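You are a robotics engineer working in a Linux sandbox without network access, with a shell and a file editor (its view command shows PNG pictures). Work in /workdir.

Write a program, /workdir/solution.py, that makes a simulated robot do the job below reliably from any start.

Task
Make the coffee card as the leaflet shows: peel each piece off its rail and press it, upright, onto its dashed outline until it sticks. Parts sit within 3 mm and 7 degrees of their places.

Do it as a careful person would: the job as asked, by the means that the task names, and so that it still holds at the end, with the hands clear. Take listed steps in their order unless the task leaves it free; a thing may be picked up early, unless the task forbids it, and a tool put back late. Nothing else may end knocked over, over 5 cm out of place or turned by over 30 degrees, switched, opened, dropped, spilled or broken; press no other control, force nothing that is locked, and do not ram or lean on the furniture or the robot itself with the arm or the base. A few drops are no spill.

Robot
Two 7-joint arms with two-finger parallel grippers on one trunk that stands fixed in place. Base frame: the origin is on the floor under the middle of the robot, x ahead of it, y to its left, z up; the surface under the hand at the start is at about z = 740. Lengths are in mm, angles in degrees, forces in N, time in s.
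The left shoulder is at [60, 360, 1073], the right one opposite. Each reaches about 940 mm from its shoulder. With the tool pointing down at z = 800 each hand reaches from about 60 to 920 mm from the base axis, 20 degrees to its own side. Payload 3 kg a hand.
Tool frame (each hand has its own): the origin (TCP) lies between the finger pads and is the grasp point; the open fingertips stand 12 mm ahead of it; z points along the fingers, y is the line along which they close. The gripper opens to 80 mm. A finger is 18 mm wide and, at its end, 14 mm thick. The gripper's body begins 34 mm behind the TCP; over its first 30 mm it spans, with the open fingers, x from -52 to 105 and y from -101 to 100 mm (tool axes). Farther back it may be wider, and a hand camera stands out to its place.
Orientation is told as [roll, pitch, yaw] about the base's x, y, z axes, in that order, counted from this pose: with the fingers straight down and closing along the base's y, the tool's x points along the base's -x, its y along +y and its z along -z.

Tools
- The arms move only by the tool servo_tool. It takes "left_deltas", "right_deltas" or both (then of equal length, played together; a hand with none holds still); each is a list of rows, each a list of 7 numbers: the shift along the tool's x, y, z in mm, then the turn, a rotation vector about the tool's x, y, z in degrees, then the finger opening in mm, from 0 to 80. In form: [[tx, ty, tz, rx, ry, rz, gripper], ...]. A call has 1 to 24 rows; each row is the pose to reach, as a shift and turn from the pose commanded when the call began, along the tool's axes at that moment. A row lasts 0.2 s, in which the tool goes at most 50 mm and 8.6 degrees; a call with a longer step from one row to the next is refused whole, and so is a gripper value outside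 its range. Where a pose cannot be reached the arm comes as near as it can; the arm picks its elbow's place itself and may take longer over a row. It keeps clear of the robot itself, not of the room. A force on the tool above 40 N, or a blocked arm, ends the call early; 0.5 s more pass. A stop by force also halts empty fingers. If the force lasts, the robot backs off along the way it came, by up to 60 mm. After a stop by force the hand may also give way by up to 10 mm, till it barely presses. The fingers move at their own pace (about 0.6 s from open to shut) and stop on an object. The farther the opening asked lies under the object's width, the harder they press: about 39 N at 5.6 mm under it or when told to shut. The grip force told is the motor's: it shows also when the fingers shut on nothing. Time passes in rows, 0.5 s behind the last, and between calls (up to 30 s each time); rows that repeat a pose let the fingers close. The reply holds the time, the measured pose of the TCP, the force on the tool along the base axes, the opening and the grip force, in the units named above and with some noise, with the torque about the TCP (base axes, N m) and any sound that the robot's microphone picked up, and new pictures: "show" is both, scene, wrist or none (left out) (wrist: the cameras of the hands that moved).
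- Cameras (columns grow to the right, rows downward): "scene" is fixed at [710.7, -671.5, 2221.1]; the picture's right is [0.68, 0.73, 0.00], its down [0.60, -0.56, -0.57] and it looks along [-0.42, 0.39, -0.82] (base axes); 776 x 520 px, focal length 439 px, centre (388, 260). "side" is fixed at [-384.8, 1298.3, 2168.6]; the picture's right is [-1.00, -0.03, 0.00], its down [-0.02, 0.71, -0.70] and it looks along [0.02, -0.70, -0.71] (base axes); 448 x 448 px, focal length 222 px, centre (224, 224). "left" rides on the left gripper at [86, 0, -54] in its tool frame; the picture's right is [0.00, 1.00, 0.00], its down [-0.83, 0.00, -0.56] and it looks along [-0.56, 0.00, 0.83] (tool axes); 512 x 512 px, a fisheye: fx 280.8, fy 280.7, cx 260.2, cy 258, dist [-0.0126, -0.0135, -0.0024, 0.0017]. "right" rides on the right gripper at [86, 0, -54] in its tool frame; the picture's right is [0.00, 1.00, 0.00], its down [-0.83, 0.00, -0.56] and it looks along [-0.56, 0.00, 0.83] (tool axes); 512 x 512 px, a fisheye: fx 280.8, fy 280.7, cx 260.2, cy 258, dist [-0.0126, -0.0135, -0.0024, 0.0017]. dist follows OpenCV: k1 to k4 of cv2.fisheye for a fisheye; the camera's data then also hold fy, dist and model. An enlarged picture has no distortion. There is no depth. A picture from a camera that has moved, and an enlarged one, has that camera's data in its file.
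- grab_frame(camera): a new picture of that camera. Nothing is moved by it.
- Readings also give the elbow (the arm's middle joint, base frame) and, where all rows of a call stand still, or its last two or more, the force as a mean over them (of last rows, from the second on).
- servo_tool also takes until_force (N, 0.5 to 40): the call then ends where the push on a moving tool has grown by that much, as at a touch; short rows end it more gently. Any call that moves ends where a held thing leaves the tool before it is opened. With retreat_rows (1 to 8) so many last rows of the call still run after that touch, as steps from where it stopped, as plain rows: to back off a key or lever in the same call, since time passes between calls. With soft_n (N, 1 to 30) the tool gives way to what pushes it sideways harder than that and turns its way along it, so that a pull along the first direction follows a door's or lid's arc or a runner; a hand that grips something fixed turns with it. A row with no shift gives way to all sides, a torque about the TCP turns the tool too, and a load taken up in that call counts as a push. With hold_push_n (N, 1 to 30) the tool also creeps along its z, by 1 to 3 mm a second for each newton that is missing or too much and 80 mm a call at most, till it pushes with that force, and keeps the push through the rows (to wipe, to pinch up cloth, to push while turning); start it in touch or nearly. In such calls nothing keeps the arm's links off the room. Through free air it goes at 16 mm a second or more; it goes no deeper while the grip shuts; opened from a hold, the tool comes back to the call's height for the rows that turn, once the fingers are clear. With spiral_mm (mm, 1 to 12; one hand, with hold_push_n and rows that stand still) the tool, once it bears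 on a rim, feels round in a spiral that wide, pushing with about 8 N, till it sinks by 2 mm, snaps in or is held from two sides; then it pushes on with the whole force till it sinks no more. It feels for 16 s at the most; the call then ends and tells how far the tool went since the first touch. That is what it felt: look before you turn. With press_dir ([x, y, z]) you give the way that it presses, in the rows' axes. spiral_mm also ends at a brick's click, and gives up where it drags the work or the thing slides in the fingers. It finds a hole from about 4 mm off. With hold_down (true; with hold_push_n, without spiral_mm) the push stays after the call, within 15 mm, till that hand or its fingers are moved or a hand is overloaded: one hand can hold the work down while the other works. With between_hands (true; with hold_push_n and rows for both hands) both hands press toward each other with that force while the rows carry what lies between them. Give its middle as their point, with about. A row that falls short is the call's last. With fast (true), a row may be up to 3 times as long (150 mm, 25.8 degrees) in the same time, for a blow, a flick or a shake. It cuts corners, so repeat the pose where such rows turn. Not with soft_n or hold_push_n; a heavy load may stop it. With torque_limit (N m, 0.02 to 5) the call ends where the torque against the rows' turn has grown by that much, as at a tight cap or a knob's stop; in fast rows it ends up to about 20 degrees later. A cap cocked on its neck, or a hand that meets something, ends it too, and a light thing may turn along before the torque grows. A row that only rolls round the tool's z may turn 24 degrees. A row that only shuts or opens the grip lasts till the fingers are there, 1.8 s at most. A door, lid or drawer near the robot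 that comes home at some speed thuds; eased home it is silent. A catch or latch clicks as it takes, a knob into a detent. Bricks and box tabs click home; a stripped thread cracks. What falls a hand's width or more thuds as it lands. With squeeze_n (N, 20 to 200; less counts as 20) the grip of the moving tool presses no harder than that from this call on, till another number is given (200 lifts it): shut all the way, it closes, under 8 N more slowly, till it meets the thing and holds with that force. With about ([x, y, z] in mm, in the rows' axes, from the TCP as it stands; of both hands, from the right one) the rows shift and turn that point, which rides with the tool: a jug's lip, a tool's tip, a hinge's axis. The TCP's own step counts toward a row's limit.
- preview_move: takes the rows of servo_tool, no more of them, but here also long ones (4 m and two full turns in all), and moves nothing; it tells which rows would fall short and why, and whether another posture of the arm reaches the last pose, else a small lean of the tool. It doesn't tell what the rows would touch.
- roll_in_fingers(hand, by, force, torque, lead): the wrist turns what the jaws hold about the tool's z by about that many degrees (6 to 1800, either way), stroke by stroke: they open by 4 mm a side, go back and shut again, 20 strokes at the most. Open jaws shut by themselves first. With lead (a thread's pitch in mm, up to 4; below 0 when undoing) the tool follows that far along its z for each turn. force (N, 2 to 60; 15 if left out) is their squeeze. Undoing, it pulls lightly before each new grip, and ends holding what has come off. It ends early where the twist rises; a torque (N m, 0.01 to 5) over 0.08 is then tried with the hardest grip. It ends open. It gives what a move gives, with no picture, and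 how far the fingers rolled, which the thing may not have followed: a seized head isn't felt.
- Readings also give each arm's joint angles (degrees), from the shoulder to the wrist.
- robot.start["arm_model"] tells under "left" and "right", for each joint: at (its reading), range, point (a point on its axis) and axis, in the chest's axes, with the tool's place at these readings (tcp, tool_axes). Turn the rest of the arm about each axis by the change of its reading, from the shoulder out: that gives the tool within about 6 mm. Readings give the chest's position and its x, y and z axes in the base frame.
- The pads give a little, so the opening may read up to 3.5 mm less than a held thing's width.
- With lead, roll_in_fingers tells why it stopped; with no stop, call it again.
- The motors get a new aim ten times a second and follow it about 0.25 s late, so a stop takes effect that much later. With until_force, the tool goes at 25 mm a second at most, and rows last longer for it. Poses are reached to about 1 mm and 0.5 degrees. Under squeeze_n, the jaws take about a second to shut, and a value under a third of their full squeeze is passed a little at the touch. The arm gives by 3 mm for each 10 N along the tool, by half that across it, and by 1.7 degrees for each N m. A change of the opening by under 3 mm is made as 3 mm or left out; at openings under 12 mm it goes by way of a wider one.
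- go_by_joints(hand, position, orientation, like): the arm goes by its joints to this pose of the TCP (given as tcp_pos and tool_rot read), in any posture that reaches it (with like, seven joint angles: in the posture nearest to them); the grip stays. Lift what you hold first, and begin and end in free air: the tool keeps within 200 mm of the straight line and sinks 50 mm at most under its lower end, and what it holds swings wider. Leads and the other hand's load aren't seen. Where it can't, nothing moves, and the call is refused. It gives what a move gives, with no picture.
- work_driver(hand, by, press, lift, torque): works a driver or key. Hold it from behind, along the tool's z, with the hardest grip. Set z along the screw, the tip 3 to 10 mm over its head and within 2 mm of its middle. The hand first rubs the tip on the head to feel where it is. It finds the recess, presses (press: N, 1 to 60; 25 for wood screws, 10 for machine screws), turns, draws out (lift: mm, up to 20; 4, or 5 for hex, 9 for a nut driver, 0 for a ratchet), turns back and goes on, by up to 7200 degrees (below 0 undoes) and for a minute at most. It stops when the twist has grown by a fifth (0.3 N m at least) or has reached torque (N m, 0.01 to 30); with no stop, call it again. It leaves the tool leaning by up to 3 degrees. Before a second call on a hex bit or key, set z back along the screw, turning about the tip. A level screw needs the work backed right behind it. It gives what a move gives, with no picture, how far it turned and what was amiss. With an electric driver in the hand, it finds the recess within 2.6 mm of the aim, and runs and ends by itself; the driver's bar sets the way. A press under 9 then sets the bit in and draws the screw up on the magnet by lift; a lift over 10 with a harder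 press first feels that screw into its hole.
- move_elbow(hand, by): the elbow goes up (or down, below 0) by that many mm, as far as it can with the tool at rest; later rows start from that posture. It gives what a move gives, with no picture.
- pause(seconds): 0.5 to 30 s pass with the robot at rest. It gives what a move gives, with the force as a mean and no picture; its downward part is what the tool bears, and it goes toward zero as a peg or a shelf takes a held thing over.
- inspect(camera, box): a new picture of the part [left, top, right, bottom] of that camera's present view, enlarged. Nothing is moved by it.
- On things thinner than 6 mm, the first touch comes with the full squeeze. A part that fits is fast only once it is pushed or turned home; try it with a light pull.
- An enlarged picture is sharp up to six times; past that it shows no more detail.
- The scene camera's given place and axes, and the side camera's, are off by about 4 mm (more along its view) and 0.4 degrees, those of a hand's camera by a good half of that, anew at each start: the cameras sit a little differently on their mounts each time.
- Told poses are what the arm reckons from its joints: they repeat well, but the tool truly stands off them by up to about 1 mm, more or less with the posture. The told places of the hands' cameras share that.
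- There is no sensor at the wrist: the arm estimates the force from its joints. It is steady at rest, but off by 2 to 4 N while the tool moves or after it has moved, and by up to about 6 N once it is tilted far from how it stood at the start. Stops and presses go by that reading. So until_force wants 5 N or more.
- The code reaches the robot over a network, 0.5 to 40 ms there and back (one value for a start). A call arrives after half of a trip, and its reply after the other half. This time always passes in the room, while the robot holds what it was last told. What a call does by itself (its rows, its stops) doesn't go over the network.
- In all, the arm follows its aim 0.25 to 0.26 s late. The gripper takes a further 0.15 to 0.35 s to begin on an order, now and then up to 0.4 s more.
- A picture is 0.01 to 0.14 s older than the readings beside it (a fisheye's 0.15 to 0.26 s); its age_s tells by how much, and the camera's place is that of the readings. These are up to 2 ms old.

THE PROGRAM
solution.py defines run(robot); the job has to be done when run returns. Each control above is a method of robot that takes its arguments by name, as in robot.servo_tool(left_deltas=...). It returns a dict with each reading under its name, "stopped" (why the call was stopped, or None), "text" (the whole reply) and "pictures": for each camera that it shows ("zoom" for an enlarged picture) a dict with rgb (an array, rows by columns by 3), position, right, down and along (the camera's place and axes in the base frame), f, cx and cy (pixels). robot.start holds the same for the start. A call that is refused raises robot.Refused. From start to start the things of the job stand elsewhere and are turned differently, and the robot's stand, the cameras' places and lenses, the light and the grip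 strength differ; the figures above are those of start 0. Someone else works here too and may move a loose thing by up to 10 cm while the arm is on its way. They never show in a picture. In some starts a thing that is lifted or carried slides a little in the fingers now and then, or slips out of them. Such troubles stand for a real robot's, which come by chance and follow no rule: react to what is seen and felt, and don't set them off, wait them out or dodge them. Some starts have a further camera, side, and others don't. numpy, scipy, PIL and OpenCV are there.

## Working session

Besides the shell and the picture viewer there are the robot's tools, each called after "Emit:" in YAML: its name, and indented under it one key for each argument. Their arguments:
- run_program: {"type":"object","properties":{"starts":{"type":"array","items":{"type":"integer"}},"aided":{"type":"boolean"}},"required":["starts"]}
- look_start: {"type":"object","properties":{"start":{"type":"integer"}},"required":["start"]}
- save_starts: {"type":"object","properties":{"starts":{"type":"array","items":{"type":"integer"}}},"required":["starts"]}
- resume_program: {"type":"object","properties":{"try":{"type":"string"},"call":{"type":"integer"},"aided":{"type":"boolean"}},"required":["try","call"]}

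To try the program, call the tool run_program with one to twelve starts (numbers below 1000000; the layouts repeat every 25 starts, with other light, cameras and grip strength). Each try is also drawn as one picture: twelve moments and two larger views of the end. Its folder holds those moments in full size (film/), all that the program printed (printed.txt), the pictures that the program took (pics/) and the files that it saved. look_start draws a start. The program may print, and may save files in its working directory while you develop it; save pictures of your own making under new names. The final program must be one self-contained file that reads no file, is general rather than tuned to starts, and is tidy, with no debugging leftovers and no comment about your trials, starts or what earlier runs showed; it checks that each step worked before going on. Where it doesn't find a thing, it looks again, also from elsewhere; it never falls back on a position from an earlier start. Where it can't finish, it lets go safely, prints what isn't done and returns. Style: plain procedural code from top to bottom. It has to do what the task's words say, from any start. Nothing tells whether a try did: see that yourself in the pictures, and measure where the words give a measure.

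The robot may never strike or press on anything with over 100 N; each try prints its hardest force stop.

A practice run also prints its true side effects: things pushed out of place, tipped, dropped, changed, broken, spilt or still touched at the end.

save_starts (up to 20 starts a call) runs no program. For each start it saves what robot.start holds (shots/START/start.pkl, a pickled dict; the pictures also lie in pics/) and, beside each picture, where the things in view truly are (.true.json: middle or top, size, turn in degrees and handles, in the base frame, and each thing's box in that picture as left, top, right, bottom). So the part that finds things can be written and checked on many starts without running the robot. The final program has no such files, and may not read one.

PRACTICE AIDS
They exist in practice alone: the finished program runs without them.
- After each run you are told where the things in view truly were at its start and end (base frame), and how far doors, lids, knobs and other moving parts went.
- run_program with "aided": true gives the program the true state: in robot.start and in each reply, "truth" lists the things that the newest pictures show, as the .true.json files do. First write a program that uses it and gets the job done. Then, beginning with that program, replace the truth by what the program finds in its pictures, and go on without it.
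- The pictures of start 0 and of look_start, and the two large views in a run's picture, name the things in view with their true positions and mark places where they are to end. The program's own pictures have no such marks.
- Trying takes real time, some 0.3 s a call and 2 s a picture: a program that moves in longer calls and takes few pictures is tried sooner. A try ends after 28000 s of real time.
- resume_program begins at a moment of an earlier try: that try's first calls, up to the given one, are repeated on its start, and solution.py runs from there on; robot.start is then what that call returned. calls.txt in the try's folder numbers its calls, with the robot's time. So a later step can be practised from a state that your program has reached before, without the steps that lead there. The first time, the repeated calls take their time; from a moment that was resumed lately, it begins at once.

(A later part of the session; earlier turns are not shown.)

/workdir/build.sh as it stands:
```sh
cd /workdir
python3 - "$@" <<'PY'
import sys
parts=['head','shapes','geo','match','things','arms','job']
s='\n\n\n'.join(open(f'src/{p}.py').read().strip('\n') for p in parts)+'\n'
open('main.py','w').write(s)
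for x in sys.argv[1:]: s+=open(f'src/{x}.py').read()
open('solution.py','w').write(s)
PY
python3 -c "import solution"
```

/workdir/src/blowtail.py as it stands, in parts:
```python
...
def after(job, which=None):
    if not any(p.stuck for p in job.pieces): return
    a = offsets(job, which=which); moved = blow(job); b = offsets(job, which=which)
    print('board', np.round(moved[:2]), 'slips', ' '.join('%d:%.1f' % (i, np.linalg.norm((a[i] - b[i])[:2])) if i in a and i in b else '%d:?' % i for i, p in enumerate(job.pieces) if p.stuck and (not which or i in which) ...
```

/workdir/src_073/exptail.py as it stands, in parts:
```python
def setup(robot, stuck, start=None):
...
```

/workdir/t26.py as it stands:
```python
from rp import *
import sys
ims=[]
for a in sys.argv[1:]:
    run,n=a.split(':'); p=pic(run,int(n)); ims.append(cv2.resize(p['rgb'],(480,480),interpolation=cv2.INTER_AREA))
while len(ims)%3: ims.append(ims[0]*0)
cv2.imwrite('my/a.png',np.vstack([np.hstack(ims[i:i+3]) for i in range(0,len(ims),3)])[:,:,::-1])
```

```bash
cd /workdir && for s in 34 36 37 38; do echo == $s; cat runs/074_start$s/sum.txt; done
```

```text
== 34
S 
white panel l/0/0 DROP(-73,-35) S 
white panel l/0/0 slope(-3,-0)@16 -0.5,0.1,-0.1 P -0.4,0.1,-0.1 
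tan panel l/0/0 DROP(-105,-2) S 
tan panel l/0/0 slope(-2,-0)@29 -0.9,-0.2,0.0 P -0.9,-0.2,-0.0 
yellow cup l/0/0 DROP(71,-28) S 
yellow cup l/0/0 6.3,-3.2,2.0 
yellow cup l/0/0 -0.2,-0.5,-0.0 P -0.2,-0.5,0.0 
teal cup r/-180/0 DROP(25,-28) S 
teal cup l/0/0 -1.4,-5.6,-2.3 
teal cup l/0/0 -0.6,0.6,-0.1 P -0.6,0.6,-0.2 
red cup l/0/0 DROP(-39,-27) S 
red cup l/0/0 -0.6,0.4,0.1 P -0.7,0.5,0.0 
banner l/0/0 DROP(-21,45) S 
banner l/0/0 -0.4,2.4,-5.0 
banner l/0/0 -0.3,0.1,0.2 P -0.4,0.1,0.2 
oval l/0/0 DROP(-75,3) S 
oval l/90/0 SLID(-0.8,0.8,-7) 0.7,-1.1,6.8 
oval l/0/0 -0.2,-0.3,-0.2 P -0.2,-0.3,-0.3 
steam l/90/0 DROP(11,18) S 
steam l/90/0 0.4,-0.6,-0.3 P 0.4,-0.6,-0.5 
steam r/90/0 DROP(44,22) S 
steam l/90/0 -0.3,-0.1,0.3 P -0.2,-0.1,0.1 
steam r/90/0 DROP(112,15) S 
steam l/90/0 SLID(-0.1,0.3,-5) -0.1,0.4,1.4 P -0.1,0.5,1.1 
heart r/-180/5 DROP(-50,-17) S 
heart l/0/0 slope(91,30)@153 HELD? HELD? 2.5,-1.4,8.8 
heart l/0/0 -0.4,-0.3,1.1 P -0.4,-0.3,1.3 
heart r/-180/0 DROP(28,-23) S 
heart l/0/0 SLID(0.8,-0.5,6) -0.3,-0.8,-1.7 P -0.2,-0.8,-1.5 
heart r/-180/0 DROP(83,-18) S 
heart l/0/0+ slope(-15,-9)@190 PICKFAIL S 
heart l/0/0 slope(0,0)NOFIT@198 PICKFAIL S 
heart l/90/0 slope(1,67)@206 PICKFAIL S 
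heart r/-180/0+ slope(-41,0)@214 SLID(-1.1,-0.6,-11) SLID(1.4,1.4,11) UNSEEN S 
heart l/45/0 0.2,-0.6,0.3 P 0.2,-0.6,0.2 -0.2,0.4,-0.1 -1.0,-0.0,-0.0 -0.3,-0.4,0.1 -0.6,0.6,-0.1 -0.7,0.5,0.1 -0.1,0.2,0.2 -0.2,-0.3,-0.3 0.6,-0.4,0.0 -0.5,-0.1,0.7 -0.0,0.5,1.6 -0.3,-0.4,0.9 -0.2,-0.8,-1.7 0.2,-0.6,0.7 S -0.3,0.6,-0.1 -1.2,0.2,-0.0 -0.3,-0.4,0.0 -0.8,0.6,-0.1 -0.8,0.5,0.1 -0.1,0.2,0.2 -0.3,-0.3,-0.2 0.5,-0.4,0.0 -0.7,-0.0,0.8 -0.2,0.5,1.6 -0.3,-0.4,0.9 -0.2,-0.8,-1.8 0.2,-0.6,0.9
== 36
S 
white panel l/0/0 DROP(-83,-37) S 
white panel l/0/0 slope(-4,-0)@17 -0.3,0.5,-0.2 P -0.4,0.3,-0.4 
tan panel l/0/0 DROP(-22,-4) S 
tan panel l/0/0 PICKFAIL S 
tan panel l/0/0- -0.1,0.4,0.4 P -0.0,0.6,0.5 
yellow cup r/-180/0 DROP(66,-23) S 
yellow cup r/-180/0 1.6,1.6,1.0 
yellow cup r/-180/0 SLID(-4.8,-0.2,1) 0.5,-0.6,0.0 P 0.5,-0.7,0.0 
teal cup r/-180/0 DROP(183,-64) S 
teal cup r/-180/0 PICKFAIL S 
teal cup r/90/0 PICKFAIL S 
teal cup r/-180/0+ PICKFAIL S 
teal cup r/-180/0- PICKFAIL S 
teal cup r/90/0- PICKFAIL S 
teal cup r/90/0+ PICKFAIL S 
teal cup l/0/0 PICKFAIL S 
teal cup l/90/0 PICKFAIL S 
teal cup l/0/0- PICKFAIL S 
teal cup l/0/0+ PICKFAIL S 
teal cup l/90/0- PICKFAIL S 
teal cup l/90/0+ 0.1,-0.6,-0.7 P 0.2,-0.5,-0.6 
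red cup r/-180/0 PICKFAIL S 
red cup r/-180/0 PICKFAIL S 
red cup r/90/0 DROP(16,-42) S 
red cup l/0/0- slope(2,8)@184 -1.1,0.5,-0.2 P -1.0,0.4,-0.2 
banner l/0/0 DROP(-67,58) S 
banner l/0/0 PICKFAIL S 
banner l/90/0 -0.0,-0.1,3.9 P -0.1,-0.0,3.8 
oval l/0/0 DROP(-173,47) S 
oval l/0/0 -0.8,0.6,-0.4 P -0.7,0.5,0.1 
steam r/90/0 DROP(-65,20) S 
steam l/90/0 3.0,-2.8,-3.0 
steam l/90/0 SLID(0.4,-0.2,-6) 0.5,-0.8,-0.4 P 0.8,-0.9,-0.6 
steam r/90/0 DROP(56,16) S 
steam r/90/0 -0.4,-0.2,0.3 P -0.4,-0.2,0.3 
steam r/90/0 DROP(168,10) S 
steam r/90/0 slope(-0,-24)@258 PICKFAIL S 
steam r/-180/0 slope(4,-25)@266 PICKFAIL S 
steam r/90/0- slope(4,-24)@274 PICKFAIL S 
steam r/90/0+ slope(8,-23)@282 PICKFAIL S 
steam r/-180/0+ PICKFAIL S 
steam r/-180/0- PICKFAIL S 
steam l/90/10 slope(5,-18)@306 PICKFAIL S 
steam l/0/15 slope(5,-15)@314 PICKFAIL S 
steam l/90/10- slope(7,-16)@322 PICKFAIL S 
steam l/90/10+ slope(8,-16)@330 SLID(0.3,-0.4,6) 0.7,0.9,-0.5 P 0.5,0.8,-0.6 
heart r/-180/0 DROP(-72,-25) S 
heart l/0/0 -1.7,-1.9,7.0 
heart l/0/0 -0.2,0.4,-1.5 P -0.2,0.3,-1.3 
heart r/-180/0 DROP(27,-25) S 
heart r/-180/0 -0.2,1.1,-6.4 
heart r/-180/0 -0.0,0.1,0.5 P 0.0,0.1,0.5 
heart r/-180/0 DROP(108,-8) S 
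heart r/-180/0 0.8,-0.1,-0.1 P 0.8,-0.1,-0.4 -0.2,0.3,-0.4 -0.0,0.4,0.4 0.4,-0.6,-0.0 0.4,-0.5,-0.6 -1.1,0.4,-0.1 0.1,0.2,3.8 -0.7,0.5,0.0 0.8,-0.8,-0.4 -0.4,-0.2,0.4 0.6,0.9,-0.4 -0.2,0.3,-1.4 -0.0,0.1,1.6 0.8,-0.1,0.6 S -0.3,0.1,-0.6 -0.1,0.3,0.4 0.6,-0.6,0.0 0.4,-0.5,-0.6 -1.1,0.5,-0.2 0.0,0.2,3.8 -0.7,0.5,-0.1 0.9,-0.9,-0.4 -0.3,-0.2,0.3 0.6,0.8,-0.3 -0.2,0.4,-1.5 -0.0,0.0,1.7 0.8,-0.1,0.8
== 37
S 
white panel l/0/0 DROP(-155,-61) S 
white panel l/0/0 slope(0,-9)@17 PICKFAIL S 
white panel l/0/0- slope(0,-9)@25 PICKFAIL S 
white panel l/0/0+ slope(0,-9)@33 -0.5,0.1,0.1 P -0.3,-0.0,0.1 
tan panel l/0/0 DROP(-55,-3) S 
tan panel l/0/0 -0.5,0.1,0.1 P -0.5,0.1,0.1 
yellow cup r/-180/0 DROP(80,-31) S 
yellow cup r/-180/0 -0.0,-0.1,0.3 P 0.0,-0.1,0.3 
teal cup r/-180/0 DROP(29,-28) S 
teal cup l/0/0 1.7,-3.0,6.4 
teal cup l/0/0 0.6,0.4,0.0 P 0.5,0.4,0.0 
red cup l/0/0 DROP(-62,-27) S 
red cup l/0/0 3.1,-3.5,-5.6 
red cup l/0/0 0.0,0.0,0.1 P 0.2,0.1,0.0 
banner l/0/0 PICKFAIL S 
banner l/0/0 DROP(-57,55) S 
banner l/90/0 PICKFAIL S 
banner l/0/0- -0.8,0.1,0.7 P -0.7,0.1,0.6 
oval l/0/0 DROP(-15,-28) S 
oval l/0/0 3.8,-3.0,4.4 
oval l/0/0 LAYFAIL S 
oval l/0/0- -1.2,0.1,-2.1 P -1.3,0.1,-2.2 
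steam l/90/10 DROP(34,16) S 
steam l/90/0 SLID(-0.1,0.2,-5) 0.6,0.1,0.0 P 0.7,0.2,0.1 
steam r/90/0 DROP(118,13) S 
steam r/90/0 SLID(-0.2,0.3,-5) -0.4,-0.5,0.3 P -0.2,-0.5,0.1 
steam r/90/0 DROP(126,18) S 
steam r/90/0 PICKFAIL S 
steam r/-180/0 0.7,-0.0,-0.1 P 0.8,0.2,0.1 
heart r/-180/10 DROP(86,46) S 
heart r/-180/10 -1.3,-0.5,3.0 P -1.3,-0.5,3.0 
heart r/-180/0 DROP(159,50) S 
heart r/-180/0 0.4,-0.2,-1.3 P 0.4,-0.2,-1.4 
heart r/-180/0 DROP(91,-16) S 
heart r/-180/0+ SLID(-2.1,-1.0,-22) SLID(1.8,2.0,12) -0.7,-0.5,7.7 
heart r/-180/0 0.1,0.4,1.1 P 0.1,0.4,1.1 -1.2,0.2,0.0 -0.4,0.0,0.0 -0.1,-0.0,0.4 0.7,0.5,0.1 -0.1,0.2,-0.0 -0.4,0.1,0.7 -1.1,-0.0,-1.3 0.6,0.2,0.1 -0.1,-0.4,0.4 0.7,0.2,0.1 -1.4,-0.5,3.7 0.3,-0.2,-0.3 0.0,0.4,2.2 S -1.1,-0.0,-0.0 -0.5,-0.0,-0.0 0.0,-0.0,0.3 0.7,0.5,0.0 -0.0,0.0,0.0 -0.3,0.2,0.7 -1.8,-0.2,-0.6 0.7,0.2,0.3 0.2,-0.3,-0.0 1.0,0.2,0.0 -1.4,-0.5,3.8 0.3,-0.2,-0.3 0.0,0.4,2.3
== 38
S 
white panel l/0/0 DROP(-18,-9) S 
white panel l/0/0 -0.5,0.5,-0.2 P -0.8,0.5,-0.2 
tan panel l/0/0 DROP(-0,30) S 
tan panel l/0/0 0.4,-1.1,1.7 P 0.5,-1.3,1.8 
yellow cup r/-180/0 DROP(106,-46) S 
yellow cup r/-180/0 slope(0,0)NOFIT@40 PICKFAIL S 
yellow cup r/90/0 SLID(-0.1,-2.1,8) -0.3,-0.7,0.0 P -0.4,-0.7,-0.1 
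teal cup r/-180/0 DROP(163,-59) S 
teal cup r/-180/0 PICKFAIL S 
teal cup r/90/0 SLID(-0.5,-1.7,7) -0.2,-0.4,-0.0 P -0.2,-0.4,0.0 
red cup l/0/0 DROP(-69,-27) S 
red cup l/0/0 -1.3,-2.7,2.7 
red cup l/0/0 -0.1,0.4,-0.1 P 0.4,0.3,-0.2 
banner l/0/0 DROP(-30,46) S 
banner l/0/0 -0.1,-0.2,-0.3 P 0.1,-0.2,-0.5 
oval l/0/0 DROP(-167,42) S 
oval l/0/0 PICKFAIL S 
oval l/90/0 0.4,0.0,0.5 P 0.2,-0.0,0.4 
steam l/90/0 DROP(-64,20) S 
steam l/90/0 1.1,0.6,-0.6 P 1.0,0.7,-0.7 
steam r/90/0 DROP(66,15) S 
steam l/90/0 SLID(0.0,-0.6,-7) 0.4,-0.2,-1.5 P 0.4,-0.2,-1.7 
steam r/90/0 DROP(159,16) S 
steam r/90/0 slope(3,-18)@153 0.3,-2.4,0.2 
steam r/90/0 0.4,-0.6,-0.3 P 0.3,-0.5,-0.2 
heart r/-180/0 DROP(-3,5) S 
heart l/90/0 -0.0,0.2,0.0 P -0.0,0.2,-0.0 
heart r/-180/0 DROP(23,-29) S 
heart l/0/0 -4.2,-4.1,0.1 
heart l/0/0 -0.9,-0.2,-0.8 P -0.9,-0.2,-0.7 
heart r/-180/0 DROP(199,41) S 
heart r/-180/0 0.5,0.1,0.6 P 0.5,0.2,0.3 -1.3,0.7,-0.2 -0.5,-1.7,1.7 -0.6,-0.7,0.1 -0.0,-0.3,0.2 0.0,0.4,-0.3 0.5,-0.1,-0.6 -0.0,0.0,0.4 1.1,0.7,-1.1 0.4,-0.2,-1.7 0.2,-0.5,-0.5 -0.1,0.2,0.1 -0.9,-0.2,-0.9 0.4,0.2,0.9 S -0.9,0.5,-0.1 -4.9,-2.1,1.5 -0.4,-0.7,-0.0 0.0,-0.3,0.2 -0.0,0.4,-0.2 0.5,-0.1,-0.5 -0.2,0.0,0.3 1.2,0.7,-0.9 0.4,-0.1,-1.8 0.2,-0.6,-0.8 -0.1,0.2,0.0 -0.9,-0.1,-0.8 0.4,0.2,1.0
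```

```bash
cd /workdir && show(){ awk -v p="$2" -v n="$3" '$0~p{c++} c>=n{print; if(++k>'$4')exit}' runs/$1/log.txt | cut -c1-210; }; show 074_start37 "choose => .*" 16 0 >/dev/null; grep -n "PICKFAIL" runs/074_start37/log.txt | head; echo; n=$(grep -n "PICKFAIL" runs/074_start37/log.txt | sed -n 3p | cut -d: -f1); sed -n "$((n-18)),$((n+3))p" runs/074_start37/log.txt | cut -c1-220; echo; n=$(grep -n "PICKFAIL" runs/074_start36/log.txt | sed -n 13p | cut -d: -f1); sed -n "$((n-14)),$((n+1))p" runs/074_start36/log.txt | cut -c1-220
```

```text
94: 127.6   pick_up => None mat 751.0 PICKFAIL
154: 205.4   pick_up => None mat 751.0 PICKFAIL
909: 948.8   pick_up => None mat 751.0 PICKFAIL
960:1006.3   pick_up => None mat 751.2 PICKFAIL
1489:1473.2   pick_up => None mat 751.1 PICKFAIL

 934.2     fit white panel pic 91 [0.72] [696.47, 62.49, 754.2, -89.83] dz 0.0 guess [696.71, 63.12, 754.2, -89.84] t 0.2
 934.2     fit white panel pic 91 [0.72, 0.37, 0.34] [696.47, 62.49, 754.2, -89.83] dz 0.0 guess [696.71, 63.12, 754.2, -89.84] t 0.5
 934.2     fit red cup pic 91 [0.75] [701.83, 127.42, 757.2, -89.82] dz 0.0 guess [701.77, 127.61, 757.2, -89.83] t 0.2
 934.2   check_place => True 0.2,0.1,0.0
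 934.2   choose ...
 934.2   choose => 
banner l/0/0
 937.1          l 7 [817.3, 239.4, 784.6, -89.4] err [-0.5, 0.3, 0.4, 0.3] F [-0.1, -1.1, 0.6] gap 21.8 0.1  
 937.1   pick_up ...
 937.1     fit banner pic 92 [0.95] [817.86, 241.22, 762.44, -89.9] dz 3.24 guess [817.82, 239.06, 759.2, -89.7] t 0.4
 938.5          l 2 [817.2, 241.2, 772.8, -89.9] err [-0.6, 0.2, 0.6, -0.0] F [-0.9, -1.1, 0.8] gap 21.8 0.0  
 939.4          l 2 [818.2, 241.1, 764.4, -89.9] err [0.5, 0.1, 0.2, -0.0] F [-1.0, -0.7, 0.4] gap 21.8 0.1  
 942.9          l 16 [818.4, 241.1, 751.0, -89.9] err [0.6, 0.0, 5.8, -0.0] F [-0.1, -1.5, 1.3] gap 21.8 0.0 stopped in row 15 (left hand): TOUCH 
 943.8          l 2 [818.0, 241.3, 758.2, -89.9] err [0.2, 0.5, -0.3, -0.0] F [-0.8, -1.6, 0.0] gap 21.8 0.1  
 945.2          l 2 [817.8, 240.4, 758.2, -89.9] err [-0.0, -0.4, -0.3, -0.0] F [-0.3, -1.6, 0.5] gap 18.0 0.1  
 946.1          l 2 [818.1, 240.6, 758.3, -89.9] err [0.3, -0.2, -0.2, -0.0] F [-0.4, -1.6, 0.3] gap 15.1 19.0  
 947.5          l 4 [817.6, 240.7, 762.9, -89.9] err [-0.3, -0.2, -0.1, -0.0] F [-0.7, -1.9, 0.4] gap 15.1 18.1  
 948.8          l 3 [818.4, 241.1, 784.6, -89.9] err [0.6, 0.3, 0.6, -0.0] F [0.5, 0.0, 0.7] gap 13.9 0.0 stopped in row 3 (left hand): the held thing left the tool 
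 948.8   pick_up => None mat 751.0 PICKFAIL
 949.8          l 2 [818.4, 241.0, 784.6, -89.9] err [0.6, 0.2, 0.6, -0.0] F [0.3, -0.1, 0.6] gap 22.0 0.1  
 950.9          l 3 [818.4, 241.0, 784.6, -89.9] err [0.5, 0.1, 0.6, -0.0] F [0.4, -0.1, 0.6] gap 22.0 0.1  
 950.9   survey ...

1070.7   check_place => True 0.2,-0.5,-0.6
1070.7   choose ...
1070.7   choose => 
red cup r/-180/0
1075.1          l 16 [461.5, 480.8, 1001.0, -0.2] err [1.8, 0.7, -0.1, -0.2] F [-1.1, -2.8, 1.0] gap 42.4 0.0  
1078.6          r 15 [574.8, -205.8, 783.8, 89.8] err [-0.3, 0.4, -0.3, -0.2] F [0.9, 2.2, 1.0] gap 33.6 0.0  
1078.6   pick_up ...
1078.6     fit red cup pic 160 [0.91] [575.59, -210.24, 753.86, -90.15] dz -5.34 guess [575.05, -206.14, 759.2, -90.0] t 0.2
1079.8          r 2 [575.7, -212.8, 767.5, 89.8] err [0.1, 0.2, 0.3, -0.0] F [-0.9, 2.5, 0.8] gap 33.6 0.1  
1080.7          r 2 [575.7, -213.0, 759.1, 89.8] err [0.0, -0.0, -0.1, -0.0] F [0.2, 1.9, 3.7] gap 33.6 0.1  
1081.9          r 12 [575.7, -213.1, 759.1, 89.8] err [0.0, -0.1, 13.9, -0.0] F [0.8, -0.3, 2.3] gap 33.6 0.0 stopped in row 4 (right hand): TOUCH 
1082.8          r 2 [575.6, -217.1, 759.2, 89.8] err [-0.1, -0.1, -0.1, -0.0] F [1.1, 0.9, 1.3] gap 33.6 0.0  
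1084.2          r 2 [575.6, -217.1, 759.2, 89.8] err [-0.1, -0.1, -0.1, -0.0] F [1.0, 0.9, 1.2] gap 29.6 0.1  
1085.7          r 2 [575.6, -217.1, 759.2, 89.8] err [-0.1, -0.1, -0.1, -0.0] F [1.1, 0.7, 1.2] gap 25.6 0.0  
1085.7   pick_up => None mat 751.2 PICKFAIL
1087.0          r 2 [575.6, -217.1, 759.2, 89.8] err [-0.1, -0.1, -0.1, -0.0] F [1.0, 0.8, 1.4] gap 33.6 0.1  
```

```bash
cd /workdir && awk '/teal cup r\/-180\/0$/{c++} c>=2' runs/074_start36/log.txt | grep -E "^teal|fit teal cup pic [0-9]+ \[0\.[0-9]+\] |TOUCH|pick_up =>|left the|gap .* [1-9][0-9]*\.[0-9] *$" | head -60 | cut -c1-170 | sed 's/err \[[^]]*\]//; s/stopped in row//; s/guess.*//'
```

```text
teal cup r/-180/0
 627.0     fit teal cup pic 67 [0.95] [614.41, -173.71, 753.81, -96.92] dz -5.39 
 630.2          r 12 [614.3, -176.9, 759.1, 83.1]  F [0.4, 0.0, 1.1] gap 33.6 0.0  3 (right hand): TOUCH 
 633.2   pick_up => None mat 751.2 PICKFAIL
teal cup r/90/0
 654.1     fit teal cup pic 75 [0.81] [614.69, -173.8, 754.27, -96.96] dz -4.93 
 657.5          r 12 [612.3, -173.8, 761.8, -7.0]  F [-0.8, 0.5, -0.7] gap 36.8 0.0  4 (right hand): TOUCH 
 660.7   pick_up => None mat 751.2 PICKFAIL
teal cup r/-180/0+
 682.2     fit teal cup pic 83 [0.95] [614.25, -173.75, 754.0, -96.91] dz -5.2 
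 685.5          r 12 [613.4, -183.1, 759.2, 82.9]  F [0.2, 3.1, 2.2] gap 33.6 0.2  4 (right hand): TOUCH 
 688.8   pick_up => None mat 751.2 PICKFAIL
teal cup r/-180/0-
 709.8     fit teal cup pic 91 [0.95] [614.13, -173.67, 753.89, -96.9] dz -5.31 
 713.1          r 12 [615.3, -170.7, 759.2, 83.3]  F [-0.1, 1.6, -0.6] gap 33.6 0.1  4 (right hand): TOUCH 
 716.7   pick_up => None mat 751.2 PICKFAIL
teal cup r/90/0-
 738.5     fit teal cup pic 99 [0.8] [614.59, -173.85, 754.08, -96.98] dz -5.12 
 741.9          r 13 [606.0, -172.6, 761.7, -7.0]  F [0.6, 0.5, 1.6] gap 38.8 0.3  4 (right hand): TOUCH 
 745.4   pick_up => None mat 751.2 PICKFAIL
teal cup r/90/0+
 766.1     fit teal cup pic 107 [0.83] [614.23, -173.6, 754.13, -96.99] dz -5.07 
 768.5          r 2 [617.4, -174.7, 762.1, -6.9]  F [1.8, 0.5, -0.3] gap 35.6 0.3  2 (right hand): TOUCH 
 769.8          r 15 [617.4, -174.7, 762.0, -6.9]  F [0.1, 1.1, 0.7] gap 35.6 0.1  4 (right hand): TOUCH 
 772.7   pick_up => None mat 751.2 PICKFAIL
teal cup l/0/0
 798.5     fit teal cup pic 115 [0.94] [613.83, -174.77, 753.74, -97.21] dz -5.36 
 801.8          l 12 [614.6, -171.2, 759.1, -97.2]  F [1.4, -0.9, 1.5] gap 33.6 0.0  4 (left hand): TOUCH 
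 805.1   pick_up => None mat 751.1 PICKFAIL
teal cup l/90/0
 827.0     fit teal cup pic 123 [0.77] [614.44, -174.26, 753.6, -97.11] dz -5.5 
 830.4          l 12 [612.4, -174.5, 760.2, -7.3]  F [2.4, -0.8, 2.4] gap 36.8 0.1  4 (left hand): TOUCH 
 833.1   pick_up => None mat 751.1 PICKFAIL
teal cup l/0/0-
 874.4     fit teal cup pic 131 [0.94] [613.37, -175.2, 753.44, -97.16] dz -5.66 
 877.8          l 12 [614.7, -165.9, 758.7, -97.5]  F [-0.6, -1.6, 3.3] gap 34.0 0.1  4 (left hand): TOUCH 
 881.0   pick_up => None mat 751.1 PICKFAIL
teal cup l/0/0+
 912.1     fit teal cup pic 139 [0.94] [613.66, -174.66, 753.77, -97.15] dz -5.33 
 915.3          l 12 [612.8, -177.7, 759.1, -97.5]  F [1.0, -0.7, 2.0] gap 33.6 0.0  3 (left hand): TOUCH 
 919.0   pick_up => None mat 751.1 PICKFAIL
teal cup l/90/0-
 953.1     fit teal cup pic 147 [0.75] [614.26, -174.33, 753.97, -97.08] dz -5.13 
 956.7          l 13 [605.5, -173.8, 761.5, -7.4]  F [2.5, -2.0, 4.9] gap 38.0 0.2  5 (left hand): TOUCH 
 959.4   pick_up => None mat 751.1 PICKFAIL
teal cup l/90/0+
1000.1     fit teal cup pic 155 [0.8] [614.32, -174.51, 753.91, -97.11] dz -5.19 
1005.0          l 12 [617.5, -176.0, 750.9, -7.2]  F [-0.4, -0.4, 0.5] gap 37.6 0.0  11 (left hand): TOUCH 
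1007.9          l 2 [620.4, -176.1, 751.0, -7.2]  F [-1.0, -0.3, 1.2] gap 30.4 21.0  
1009.0          l 3 [620.3, -175.9, 754.6, -7.2]  F [-0.4, -1.5, 0.2] gap 30.4 20.2  
1010.3          l 4 [620.0, -175.9, 783.8, -7.2]  F [1.1, 0.0, 1.4] gap 30.4 20.4  
1010.3   pick_up => [-6.22, 0.84, 2.9, -89.91] mat 751.1 
1012.8          l 10 [658.8, -19.1, 782.7, -0.8]  F [0.5, -0.3, 0.5] gap 30.4 20.0  
1012.8     fit teal cup pic 156 [0.73] [652.95, -18.34, 785.6, -90.16] dz 0.0 
1014.9          l 2 [658.8, -17.2, 771.4, -1.3]  F [-0.3, -2.3, 1.8] gap 30.4 20.5  
1016.4          l 5 [659.1, -17.6, 761.2, -1.3]  F [-0.8, -1.4, 1.3] gap 30.4 20.2  
1016.4     fit teal cup pic 157 [0.77] [653.16, -16.88, 764.1, -90.81] dz 0.0 
1017.9          l 3 [659.0, -17.6, 757.8, -1.3]  F [1.1, -2.0, 1.8] gap 30.4 19.8  
1020.9     fit teal cup pic 158 [0.8] [652.26, -16.73, 757.1, -90.9] dz 0.0 
1023.4          l 2 [659.2, -17.5, 784.4, -1.3]  F [-0.5, -1.0, 1.5] gap 0.0 30.1  
```

```bash
cd /workdir && n=$(awk '/teal cup r\/-180\/0$/{c++} c>=2' runs/074_start36/log.txt | grep -E "fit teal cup pic [0-9]+ \[0\.[0-9]+\] " | head -12 | awk '{print $6}' | sed -n '1p;2p;3p;6p;8p;12p'); echo $n; python3 t26.py $(for i in $n; do echo 074_start36:$i; done)
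```

```text
67 75 83 107 123 155
```

View /workdir/my/a.png

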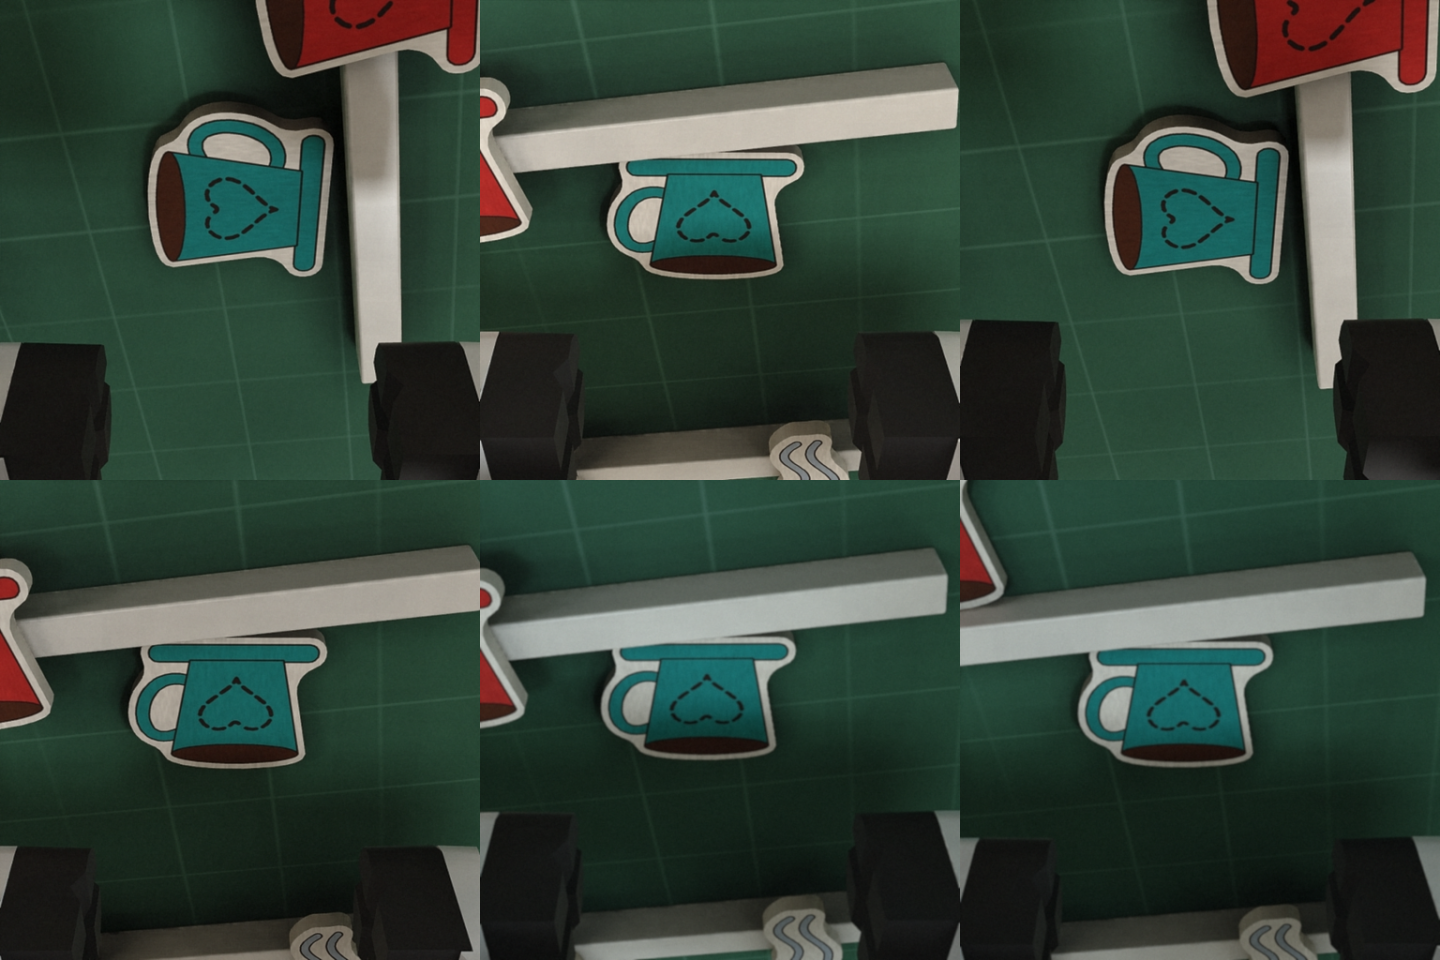

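```bash
cd /workdir && awk '/^tan panel/{c++} /^yellow/{exit} c>=1' runs/074_start38/log.txt | grep -v "fit .*cup\|fit steam\|fit heart\|fit oval\|fit banner" | sed 's/err \[[^]]*\]//; s/stopped in row//; s/guess.*//; s/   */ /g' | awk 'NR>14' | awk '!(/ l 2 / && /gap 0.0/)' | cut -c1-150 | head -110
```

```text
 248.1 l 2 [708.7, 61.0, 779.7, -88.2] F [0.7, 2.1, 1.5] gap 59.1 0.2 
 249.6 l 2 [708.7, 61.0, 779.7, -88.2] F [0.7, 2.2, 1.5] gap 62.1 0.1 
 250.7 l 3 [708.8, 61.1, 783.6, -88.2] F [0.2, 3.7, 0.2] gap 62.1 0.0 
 250.7 survey ...
 254.2 l 15 [658.9, 62.0, 1060.9, -0.1] F [0.5, 1.8, -1.4] gap 62.1 0.1 
 254.2 fit card pic 29 [0.74, 0.42] [678.5, 60.86, 752.81, -89.89] dz 1.01 
 254.2 fit tan panel pic 29 [0.69, 0.52, 0.5, 0.49, 0.42, 0.41, 0.4] [707.0, 60.77, 757.3, -88.15] dz -3.5 
 254.2 survey => True S [677.52, 61.82, 750.8, -90.0] {'yellow cup': 1, 'banner': 1, 'oval': 1, 'heart': 3, 'teal cup': 1, 'tan panel': 1, 'red cup': 
 254.2 choose ...
 254.2 choose => 
tan panel l/0/0
 275.2 l 15 [705.7, 60.5, 784.2, -88.2] F [-0.3, 2.3, 0.9] gap 62.1 0.0 
 275.2 check_place ...
 275.2 fit card pic 30 [0.8] [679.22, 61.2, 751.8, -89.97] dz 0.0 
 275.2 fit card pic 30 [0.8, 0.52, 0.5] [679.22, 61.2, 751.8, -89.97] dz 0.0 
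 275.2 fit tan panel pic 30 [0.76] [708.57, 60.85, 753.8, -88.24] dz 0.0 
 275.2 check_place => True 0.4,-1.1,1.7
 275.2 press ...
 279.6 l 3 [707.8, 96.7, 765.2, -88.3] F [0.8, 0.7, -0.7] gap 0.0 19.9 
 281.1 l 5 [707.4, 97.2, 757.1, -88.3] F [-0.6, 2.2, 1.5] gap 0.0 20.2 
 282.5 l 4 [707.3, 97.4, 755.2, -88.3] F [-0.4, 3.0, 1.7] gap 0.0 19.9 
 284.7 l 4 [707.3, 97.0, 754.7, -88.3] F [1.7, 2.3, 0.7] gap 0.0 20.4 
 287.0 l 4 [707.4, 97.0, 754.2, -88.3] F [0.5, 3.2, 2.5] gap 0.0 19.9 
 289.3 l 4 [707.4, 97.9, 754.2, -88.3] F [-0.6, 1.1, 1.9] gap 0.0 20.0 
 291.5 l 4 [707.5, 97.6, 754.4, -88.3] F [0.2, 4.6, 2.5] gap 0.0 20.0 
 293.8 l 4 [707.2, 97.7, 754.3, -88.3] F [0.9, 3.9, 3.8] gap 0.0 19.6 
 296.1 l 4 [707.3, 97.8, 754.3, -88.3] F [-0.7, 0.7, 4.6] gap 0.0 20.5 
 298.3 l 4 [707.2, 97.7, 754.0, -88.3] F [1.0, 3.0, 5.6] gap 0.0 19.9 
 300.6 l 4 [706.7, 97.8, 754.4, -88.3] F [-0.2, 4.5, 6.5] gap 0.0 20.6 
 302.9 l 4 [707.1, 98.0, 754.0, -88.3] F [0.7, 4.2, 7.3] gap 0.0 19.7 
 305.1 l 4 [707.0, 98.0, 753.9, -88.3] F [-1.4, 2.5, 13.0] gap 0.0 19.6 
 308.5 l 5 [710.1, 8.2, 764.2, -88.2] F [1.3, 2.6, 0.5] gap 0.0 20.4 
 310.1 l 5 [710.1, 7.8, 756.6, -88.3] F [2.3, 3.4, 2.9] gap 0.0 20.5 
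 311.4 l 4 [710.2, 7.8, 754.7, -88.3] F [0.7, 3.1, 1.9] gap 0.0 20.4 
 313.6 l 4 [710.1, 7.3, 755.1, -88.3] F [0.9, 2.5, 1.1] gap 0.0 20.2 
 315.9 l 4 [710.0, 7.6, 754.3, -88.3] F [1.9, 2.4, 0.9] gap 0.0 20.3 
 318.2 l 4 [710.0, 7.9, 754.2, -88.3] F [1.7, 3.1, 2.7] gap 0.0 20.5 
 320.4 l 4 [710.1, 7.7, 754.3, -88.3] F [-0.3, 2.5, 3.6] gap 0.0 20.2 
 322.7 l 4 [710.2, 7.9, 754.1, -88.3] F [-0.3, 1.2, 2.9] gap 0.0 20.2 
 325.0 l 4 [710.1, 7.9, 754.4, -88.3] F [0.7, 2.0, 3.4] gap 0.0 19.9 
 327.2 l 4 [710.0, 7.9, 754.1, -88.3] F [1.1, 2.7, 3.6] gap 0.0 19.4 
 329.5 l 4 [710.0, 7.9, 754.3, -88.3] F [1.9, 2.2, 5.4] gap 0.0 20.2 
 331.8 l 4 [709.7, 7.6, 754.0, -88.3] F [-1.2, 1.7, 7.9] gap 0.0 20.2 
 334.0 l 4 [709.6, 7.6, 754.1, -88.2] F [-2.5, 2.7, 9.3] gap 0.0 19.4 
 336.3 l 4 [709.5, 7.1, 753.9, -88.3] F [-1.5, 2.2, 12.6] gap 0.0 20.0 
 339.3 l 3 [708.4, 51.9, 764.9, -88.3] F [1.3, 2.4, -1.8] gap 0.0 19.9 
 340.8 l 5 [708.3, 52.3, 756.7, -88.3] F [-0.4, 1.7, 1.1] gap 0.0 20.2 
 342.1 l 4 [708.3, 52.5, 754.8, -88.3] F [1.6, 1.6, 0.8] gap 0.0 20.1 
 344.4 l 4 [708.3, 52.7, 754.3, -88.3] F [-1.6, 1.3, 0.4] gap 0.0 20.5 
 346.7 l 4 [708.5, 52.6, 754.1, -88.3] F [0.7, 2.4, 0.6] gap 0.0 20.2 
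 348.9 l 4 [708.5, 52.5, 754.1, -88.3] F [0.3, 1.4, 1.8] gap 0.0 19.8 
 351.2 l 4 [708.6, 52.6, 754.1, -88.3] F [0.7, 2.6, 4.4] gap 0.0 19.8 
 353.5 l 4 [709.1, 52.6, 754.2, -88.3] F [1.8, 3.6, 3.9] gap 0.0 20.6 
 355.7 l 4 [709.1, 52.2, 754.2, -88.3] F [-0.3, 4.1, 5.8] gap 0.0 20.0 
 358.0 l 4 [709.0, 52.5, 754.3, -88.3] F [1.9, -0.6, 4.4] gap 0.0 19.9 
 360.3 l 4 [708.9, 52.7, 754.1, -88.3] F [-1.3, 1.0, 5.4] gap 0.0 20.2 
 362.5 l 4 [708.7, 52.9, 754.1, -88.3] F [0.0, 1.3, 6.9] gap 0.0 19.9 
 364.8 l 4 [709.1, 52.9, 754.3, -88.3] F [-1.7, 2.4, 9.5] gap 0.0 19.8 
 367.1 l 4 [708.4, 52.7, 754.0, -88.3] F [-0.9, 4.5, 12.2] gap 0.0 20.1 
 369.6 l 1 [708.7, 51.9, 763.9, -88.3] F [-0.3, 1.3, -0.5] gap 0.0 19.9 
 371.2 l 5 [708.9, 52.7, 756.5, -88.3] F [2.0, 2.4, 1.7] gap 0.0 20.2 
 372.5 l 4 [709.0, 52.5, 754.4, -88.3] F [1.3, 2.8, 1.6] gap 0.0 20.0 
 374.8 l 4 [708.9, 52.4, 754.5, -88.3] F [-0.1, 3.2, 0.7] gap 0.0 19.9 
 377.0 l 4 [709.0, 52.7, 754.2, -88.3] F [0.1, 1.1, 2.6] gap 0.0 20.0 
 379.3 l 4 [709.1, 52.8, 754.1, -88.3] F [0.2, 2.3, 4.1] gap 0.0 20.0 
 381.6 l 4 [709.2, 53.0, 754.3, -88.3] F [1.2, 3.4, 2.0] gap 0.0 19.6 
 383.8 l 4 [709.5, 52.9, 754.2, -88.3] F [-0.3, 3.5, 2.4] gap 0.0 19.7 
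 387.0 l 4 [708.8, 61.2, 778.7, -88.2] F [-0.6, 3.4, 1.1] gap 79.6 0.0 
 387.0 press => True P
 387.0 check_place ...
 387.0 fit card pic 31 [0.71] [679.36, 61.66, 751.8, -89.99] dz 0.0 
 387.0 fit card pic 31 [0.71, 0.49, 0.46] [679.36, 61.66, 751.8, -89.99] dz 0.0 
 387.0 fit tan panel pic 31 [0.67] [708.59, 61.17, 753.8, -88.23] dz 0.0 
 387.0 check_place => True 0.5,-1.3,1.8
 387.0 choose ...
 387.0 choose => 
```

```bash
cd /workdir && ls notes* *.md 2>/dev/null; cat src/bondtail.py | head -60; grep -h "slips" runs/0[5-7]*/printed.txt | cut -c1-130 | sort | uniq | wc -l; for f in runs/0[5-7]*/printed.txt; do grep -H slips $f | sed 's/runs.//; s/.printed.txt:board//' | awk '{o=$1; for(i=2;i<=NF;i++){split($i,a,":"); if(a[2]!="" && (a[2]=="?" || a[2]+0>0.65)) o=o" "$i}; print o}'; done
```

```text
def _overview(job):
    job.opening['left'] = 80.0
    if not hasattr(job, 'ov'): job.ov = np.array([job.card_pose[0] - 45, job.card_pose[1], job.mat + 150, 0]); job.ovpose = pose_on_card(job, job.card)
    travel(job, 'left', job.ov, 0.0); play(job, 'left', np.zeros((2, 6)))
    return take_picture(job, 'left', corners(job.ovpose, job.card.kind.half + 18))


def _mask(job, piece, shape, scale, half):
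    def poly(p, grow):
        pts = sampled(p.kind.outline, -grow)[0] if p.kind.half.min() < 25 else np.array(rectangle(*p.kind.half + grow))
        q = relative(job.ovpose, pose_on_card(job, p))
        m = np.zeros(shape, np.uint8); cv2.fillPoly(m, [np.rint(on_face(q, pts)[:, :2] * scale + half).astype(np.int32)], 1); return m > 0
    if piece is None:
        return poly(job.card, 16) & ~poly(job.card, 3)
    m = poly(piece, 1.0 if piece.parent is None else 0.7)
    for c in piece.children: m &= ~poly(c, 2.5 if piece.parent is not None and piece.kind.half.min() > 25 else 1.5 if piece.parent is not None else 2.5)
    if piece.parent is None:
        u, v = np.meshgrid(*(np.arange(-h, h + 1) / scale for h in half)); m &= (np.abs(u) < 68) | (np.abs(v) < 42)
    return m


def _shift(job, a, b, piece):
    scale, half = 4, np.array([440, 340])
    pose = at_height(job.ovpose, pose_on_card(job, piece)[2] if piece else job.mat)
    (A, sa), (B, sb) = (top_view([p], pose, half, scale) for p in (a, b))
    A, B = (np.log(X + 20) for X in (A, B))
    m = _mask(job, piece, A.shape[:2], scale, half) & cv2.erode((sa & sb).astype(np.uint8), np.ones((15, 15))).astype(bool)
    B = B + np.median((A - B)[m], 0)
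    d = np.zeros(2); U, V = np.meshgrid(np.arange(A.shape[1], dtype=np.float32), np.arange(A.shape[0], dtype=np.float32))
    for s in (4, 2, 1.2):
        As, Bs = (cv2.GaussianBlur(X, (0, 0), s) for X in (A, B))
        gv, gu = np.gradient(As, axis=(0, 1)); G = np.c_[gu[m].ravel(), gv[m].ravel()]
        for _ in range(8):
            W = cv2.remap(Bs, U + np.float32(d[0]), V + np.float32(d[1]), cv2.INTER_LINEAR)
            d -= np.linalg.lstsq(G, (W - As)[m].ravel(), rcond=None)[0]
    return d / scale


def nudge(job, piece, sign):
    pose = pose_on_card(job, piece); axis = piece.kind.across[0]
    cost, hand, yaw, lean = min(w for w in ways_to_hold(job, [pose], axis) if w[1] == 'left') if any(w[1] == 'left' and w[3] == 0 for w in ways_to_hold(job, [pose], axis)) else min(ways_to_hold(job, [pose], axis))
    k = 1 if axis == 'v' else 0
    width = 2 * piece.kind.half[k]
    hover(job, hand, pose, yaw, lean, width); _cp(job, piece, hand)
    if piece.offset is None: piece.offset = piece.slot.copy()
    pose = pose_on_card(job, piece)
    g = compose(pose, np.array([0, 0, 0, yaw])); along = turned(np.eye(2)[k] * sign, pose[3])
    move(job, hand, raised(g, 10), step=10.); move(job, hand, raised(g, 2), step=4.); touch_down(job, hand, g[2] - 8)
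    g = at_height(g, hand_pose(job, hand)[2] + 1.0); move(job, hand, g, step=2.); out = []
    for d in [2.0] + list(np.arange(2.6, 5.6, 0.3)):
        move(job, hand, g + np.r_[along * d, 0, 0], step=0.5, rest=2)
        f = -np.array(job.reading[hand + '_ft_force'][:2]) @ along; at = (hand_pose(job, hand) - g)[:2] @ along
        out.append((at, f))
        if at > 3.9 or f - out[0][1] > 2.0: break
    move(job, hand, g + np.r_[along, 0, 0], step=1., rest=1); lift_clear(job, hand)
    return k, out[-1][0], max(f for _, f in out) - out[0][1]


35
050_start15 11:3.7
050_start16
050_start17
050_start18 10:3.4
051_start18 10:2.9
052_start18 10:3.8
053_start18 10:2.3
054_start18
059_start18 10:3.8
060_start18
063_start19
063_start20 8:1.6
063_start21
063_start22
064_start20
065_start20 8:3.3
066_start25 0:0.7 1:1.2
066_start26 0:1.5 5:1.6 7:1.7
066_start27
066_start28
066_start29
066_start30
066_start32 0:1.0 7:1.3
068_start27
068_start31
068_start33
068_start34
068_start35
068_start36
070_start36 0:8.9
073_start36
074_start34
074_start36
074_start37 6:0.7
074_start38 1:4.4
```

```bash
cd /workdir && grep -n "" runs/074_start38/calls.txt | awk '{print}' | sed -n '1,3p' | cut -c1-150; awk '$0 ~ /38[5-9]\.[0-9]/' runs/074_start38/calls.txt | cut -c1-120 | head -5; grep -n "^banner\|^oval\|^steam\|^heart\|^yellow\|^teal\|^red" -B1 runs/074_start38/log.txt | grep -v "^--" | paste - - | awk '{print $2, $5,$6,$7,$8}' | tr '\n' ';'
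```

```text
1:1 0.1 s grab_frame
2:2 0.4 s grab_frame
3:3 3.0 s servo_tool
266 385.7 s servo_tool
267 387.0 s servo_tool
268 387.1 s inspect
1042 1385.2 s servo_tool
1043 1385.2 s inspect
387.0 336:yellow cup r/-180/0 ;416.5 367:yellow cup r/-180/0 ;446.2 413:yellow cup r/90/0 ;532.3 503:teal cup r/-180/0 ;557.6 532:teal cup r/-180/0 ;587.9 558:teal cup r/90/0 ;675.5 650:red cup l/0/0 ;708.6 680:red cup l/0/0 ;720.9 689:red cup l/0/0 ;791.1 777:banner l/0/0  ;815.3 804:banner l/0/0  ;894.5 892:oval l/0/0  ;919.2 918:oval l/0/0  ;944.3 941:oval l/90/0  ;choose l/90/0   ;choose l/90/0   ;choose r/90/0   ;choose l/90/0   ;choose r/90/0   ;choose r/90/0   ;choose r/90/0   ;choose r/-180/0   ;choose l/90/0   ;choose r/-180/0   ;choose l/0/0   ;choose l/0/0   ;choose r/-180/0   ;choose r/-180/0   ;
```

```bash
cd /workdir && cat > src/exp4.py <<'EOF'


def run(robot):
    job = setup(robot, 2)
    after(job)
EOF
sh build.sh devtail blowtail setup exp4
```

```text
(no output)
```

Emit:
resume_program:
  try: "074_start38"
  call: 268

```text
start 38: the program ran to its end; ended at 464 s after 40 calls; force stops 0; side effects: none; picture: runs/075_start38/film.png
truly, at the start (base frame, mm): tan ribbed panel middle [680.0, 285.0, 760.0], turned -90.0 degrees; white lower panel middle [585.0, 285.0, 760.0], turned -90.0 degrees; red cup cutout middle [595.0, -165.0, 761.0], turned -90.0 degrees; steam cutout middle [680.0, -166.0, 761.0], turned -90.0 degrees; small heart cutout middle [760.0, -165.0, 761.0], turned -90.0 degrees; teal cup cutout middle [595.0, -220.0, 761.0], turned -90.0 degrees; steam cutout middle [680.0, -221.0, 761.0], turned -90.0 degrees; small heart cutout middle [760.0, -220.0, 761.0], turned -90.0 degrees; yellow cup cutout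 middle [595.0, -110.0, 761.0], turned -90.0 degrees; steam cutout middle [680.0, -111.0, 761.0], turned -90.0 degrees; small heart cutout middle [760.0, -110.0, 761.0], turned -90.0 degrees; oval coffee label middle [770.0, 330.0, 761.0], turned -90.0 degrees; pink greeting banner middle [770.0, 240.0, 761.0], turned -90.0 degrees; large brown card middle [680.0, 60.0, 751.0], turned -90.0 degrees; green project board middle [680.0, 60.0, 749.0], turned -90.0 degrees
truly, at the end (base frame, mm): tan ribbed panel middle [708.0, 27.0, 753.0], turned -88.0 degrees; white lower panel middle [648.0, 28.0, 753.0], turned -90.0 degrees; red cup cutout middle [595.0, -198.0, 761.0], turned -90.0 degrees; steam cutout middle [679.0, -199.0, 761.0], turned -90.0 degrees; small heart cutout middle [759.0, -198.0, 761.0], turned -90.0 degrees; teal cup cutout middle [595.0, -253.0, 761.0], turned -90.0 degrees; steam cutout middle [679.0, -254.0, 761.0], turned -90.0 degrees; small heart cutout middle [760.0, -253.0, 761.0], turned -90.0 degrees; yellow cup cutout middle [594.0, -143.0, 761.0], turned -90.0 degrees; steam cutout middle [679.0, -144.0, 761.0], turned -90.0 degrees; small heart cutout middle [759.0, -143.0, 761.0], turned -90.0 degrees; oval coffee label middle [769.0, 297.0, 761.0], turned -90.0 degrees; pink greeting banner middle [769.0, 207.0, 761.0], turned -90.0 degrees; large brown card middle [679.0, 27.0, 751.0], turned -90.0 degrees; green project board middle [679.0, 27.0, 749.0], turned -90.0 degrees; coffee card leaflet middle [967.0, 128.0, 873.0], turned -91.0 degrees
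board [ -1. -34.] slips 0:0.3 1:0.3
```

```bash
cd /workdir && python3 - <<'EOF'
import re
L=open('runs/074_start38/log.txt').read().split('\n'); C=[l.split() for l in open('runs/074_start38/calls.txt')]
for i,l in enumerate(L):
    if 'choose =>' in l:
        t=float(l.split()[0]); c=max(int(x[0]) for x in C if len(x)>2 and float(x[1])<=t+0.25)
        if t>780: print(t,c,L[i+1])
print(C[-1]); print([l for l in L if 'BLOW' in l])
EOF
awk '$1>1420 && $1<1500' runs/074_start38/log.txt | grep -v "fit " | sed 's/err \[[^]]*\]//; s/stopped in row//; s/guess.*//; s/   */ /g' | awk '!(/gap 0.0/)' | cut -c1-150 | head -5
```

```text
791.1 563 banner l/0/0
815.3 580 banner l/0/0
894.5 647 oval l/0/0
919.2 665 oval l/0/0
944.3 688 oval l/90/0
1022.4 750 steam l/90/0
1044.8 768 steam l/90/0
1100.1 817 steam r/90/0
1125.4 835 steam l/90/0
1207.0 903 steam r/90/0
1233.0 923 steam r/90/0
1265.0 945 steam r/90/0
1335.1 1007 heart r/-180/0
1361.2 1025 heart l/90/0
1440.5 1093 heart r/-180/0
1470.3 1112 heart l/0/0
1481.9 1119 heart l/0/0
1553.2 1183 heart r/-180/0
1581.6 1203 heart r/-180/0
['1340', '1752.0', 's', 'inspect']
['1709.9 BLOW [-0.01, -135.71, 0.3, -0.3] None']
1440.5 l 4 [654.1, 129.0, 784.8, -0.4] F [-1.5, 2.7, 0.2] gap 23.0 0.1 
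1440.5 press => True P
1440.5 check_place ...
1440.5 check_place => True -0.0,0.2,-0.0
1440.5 choose ...
```

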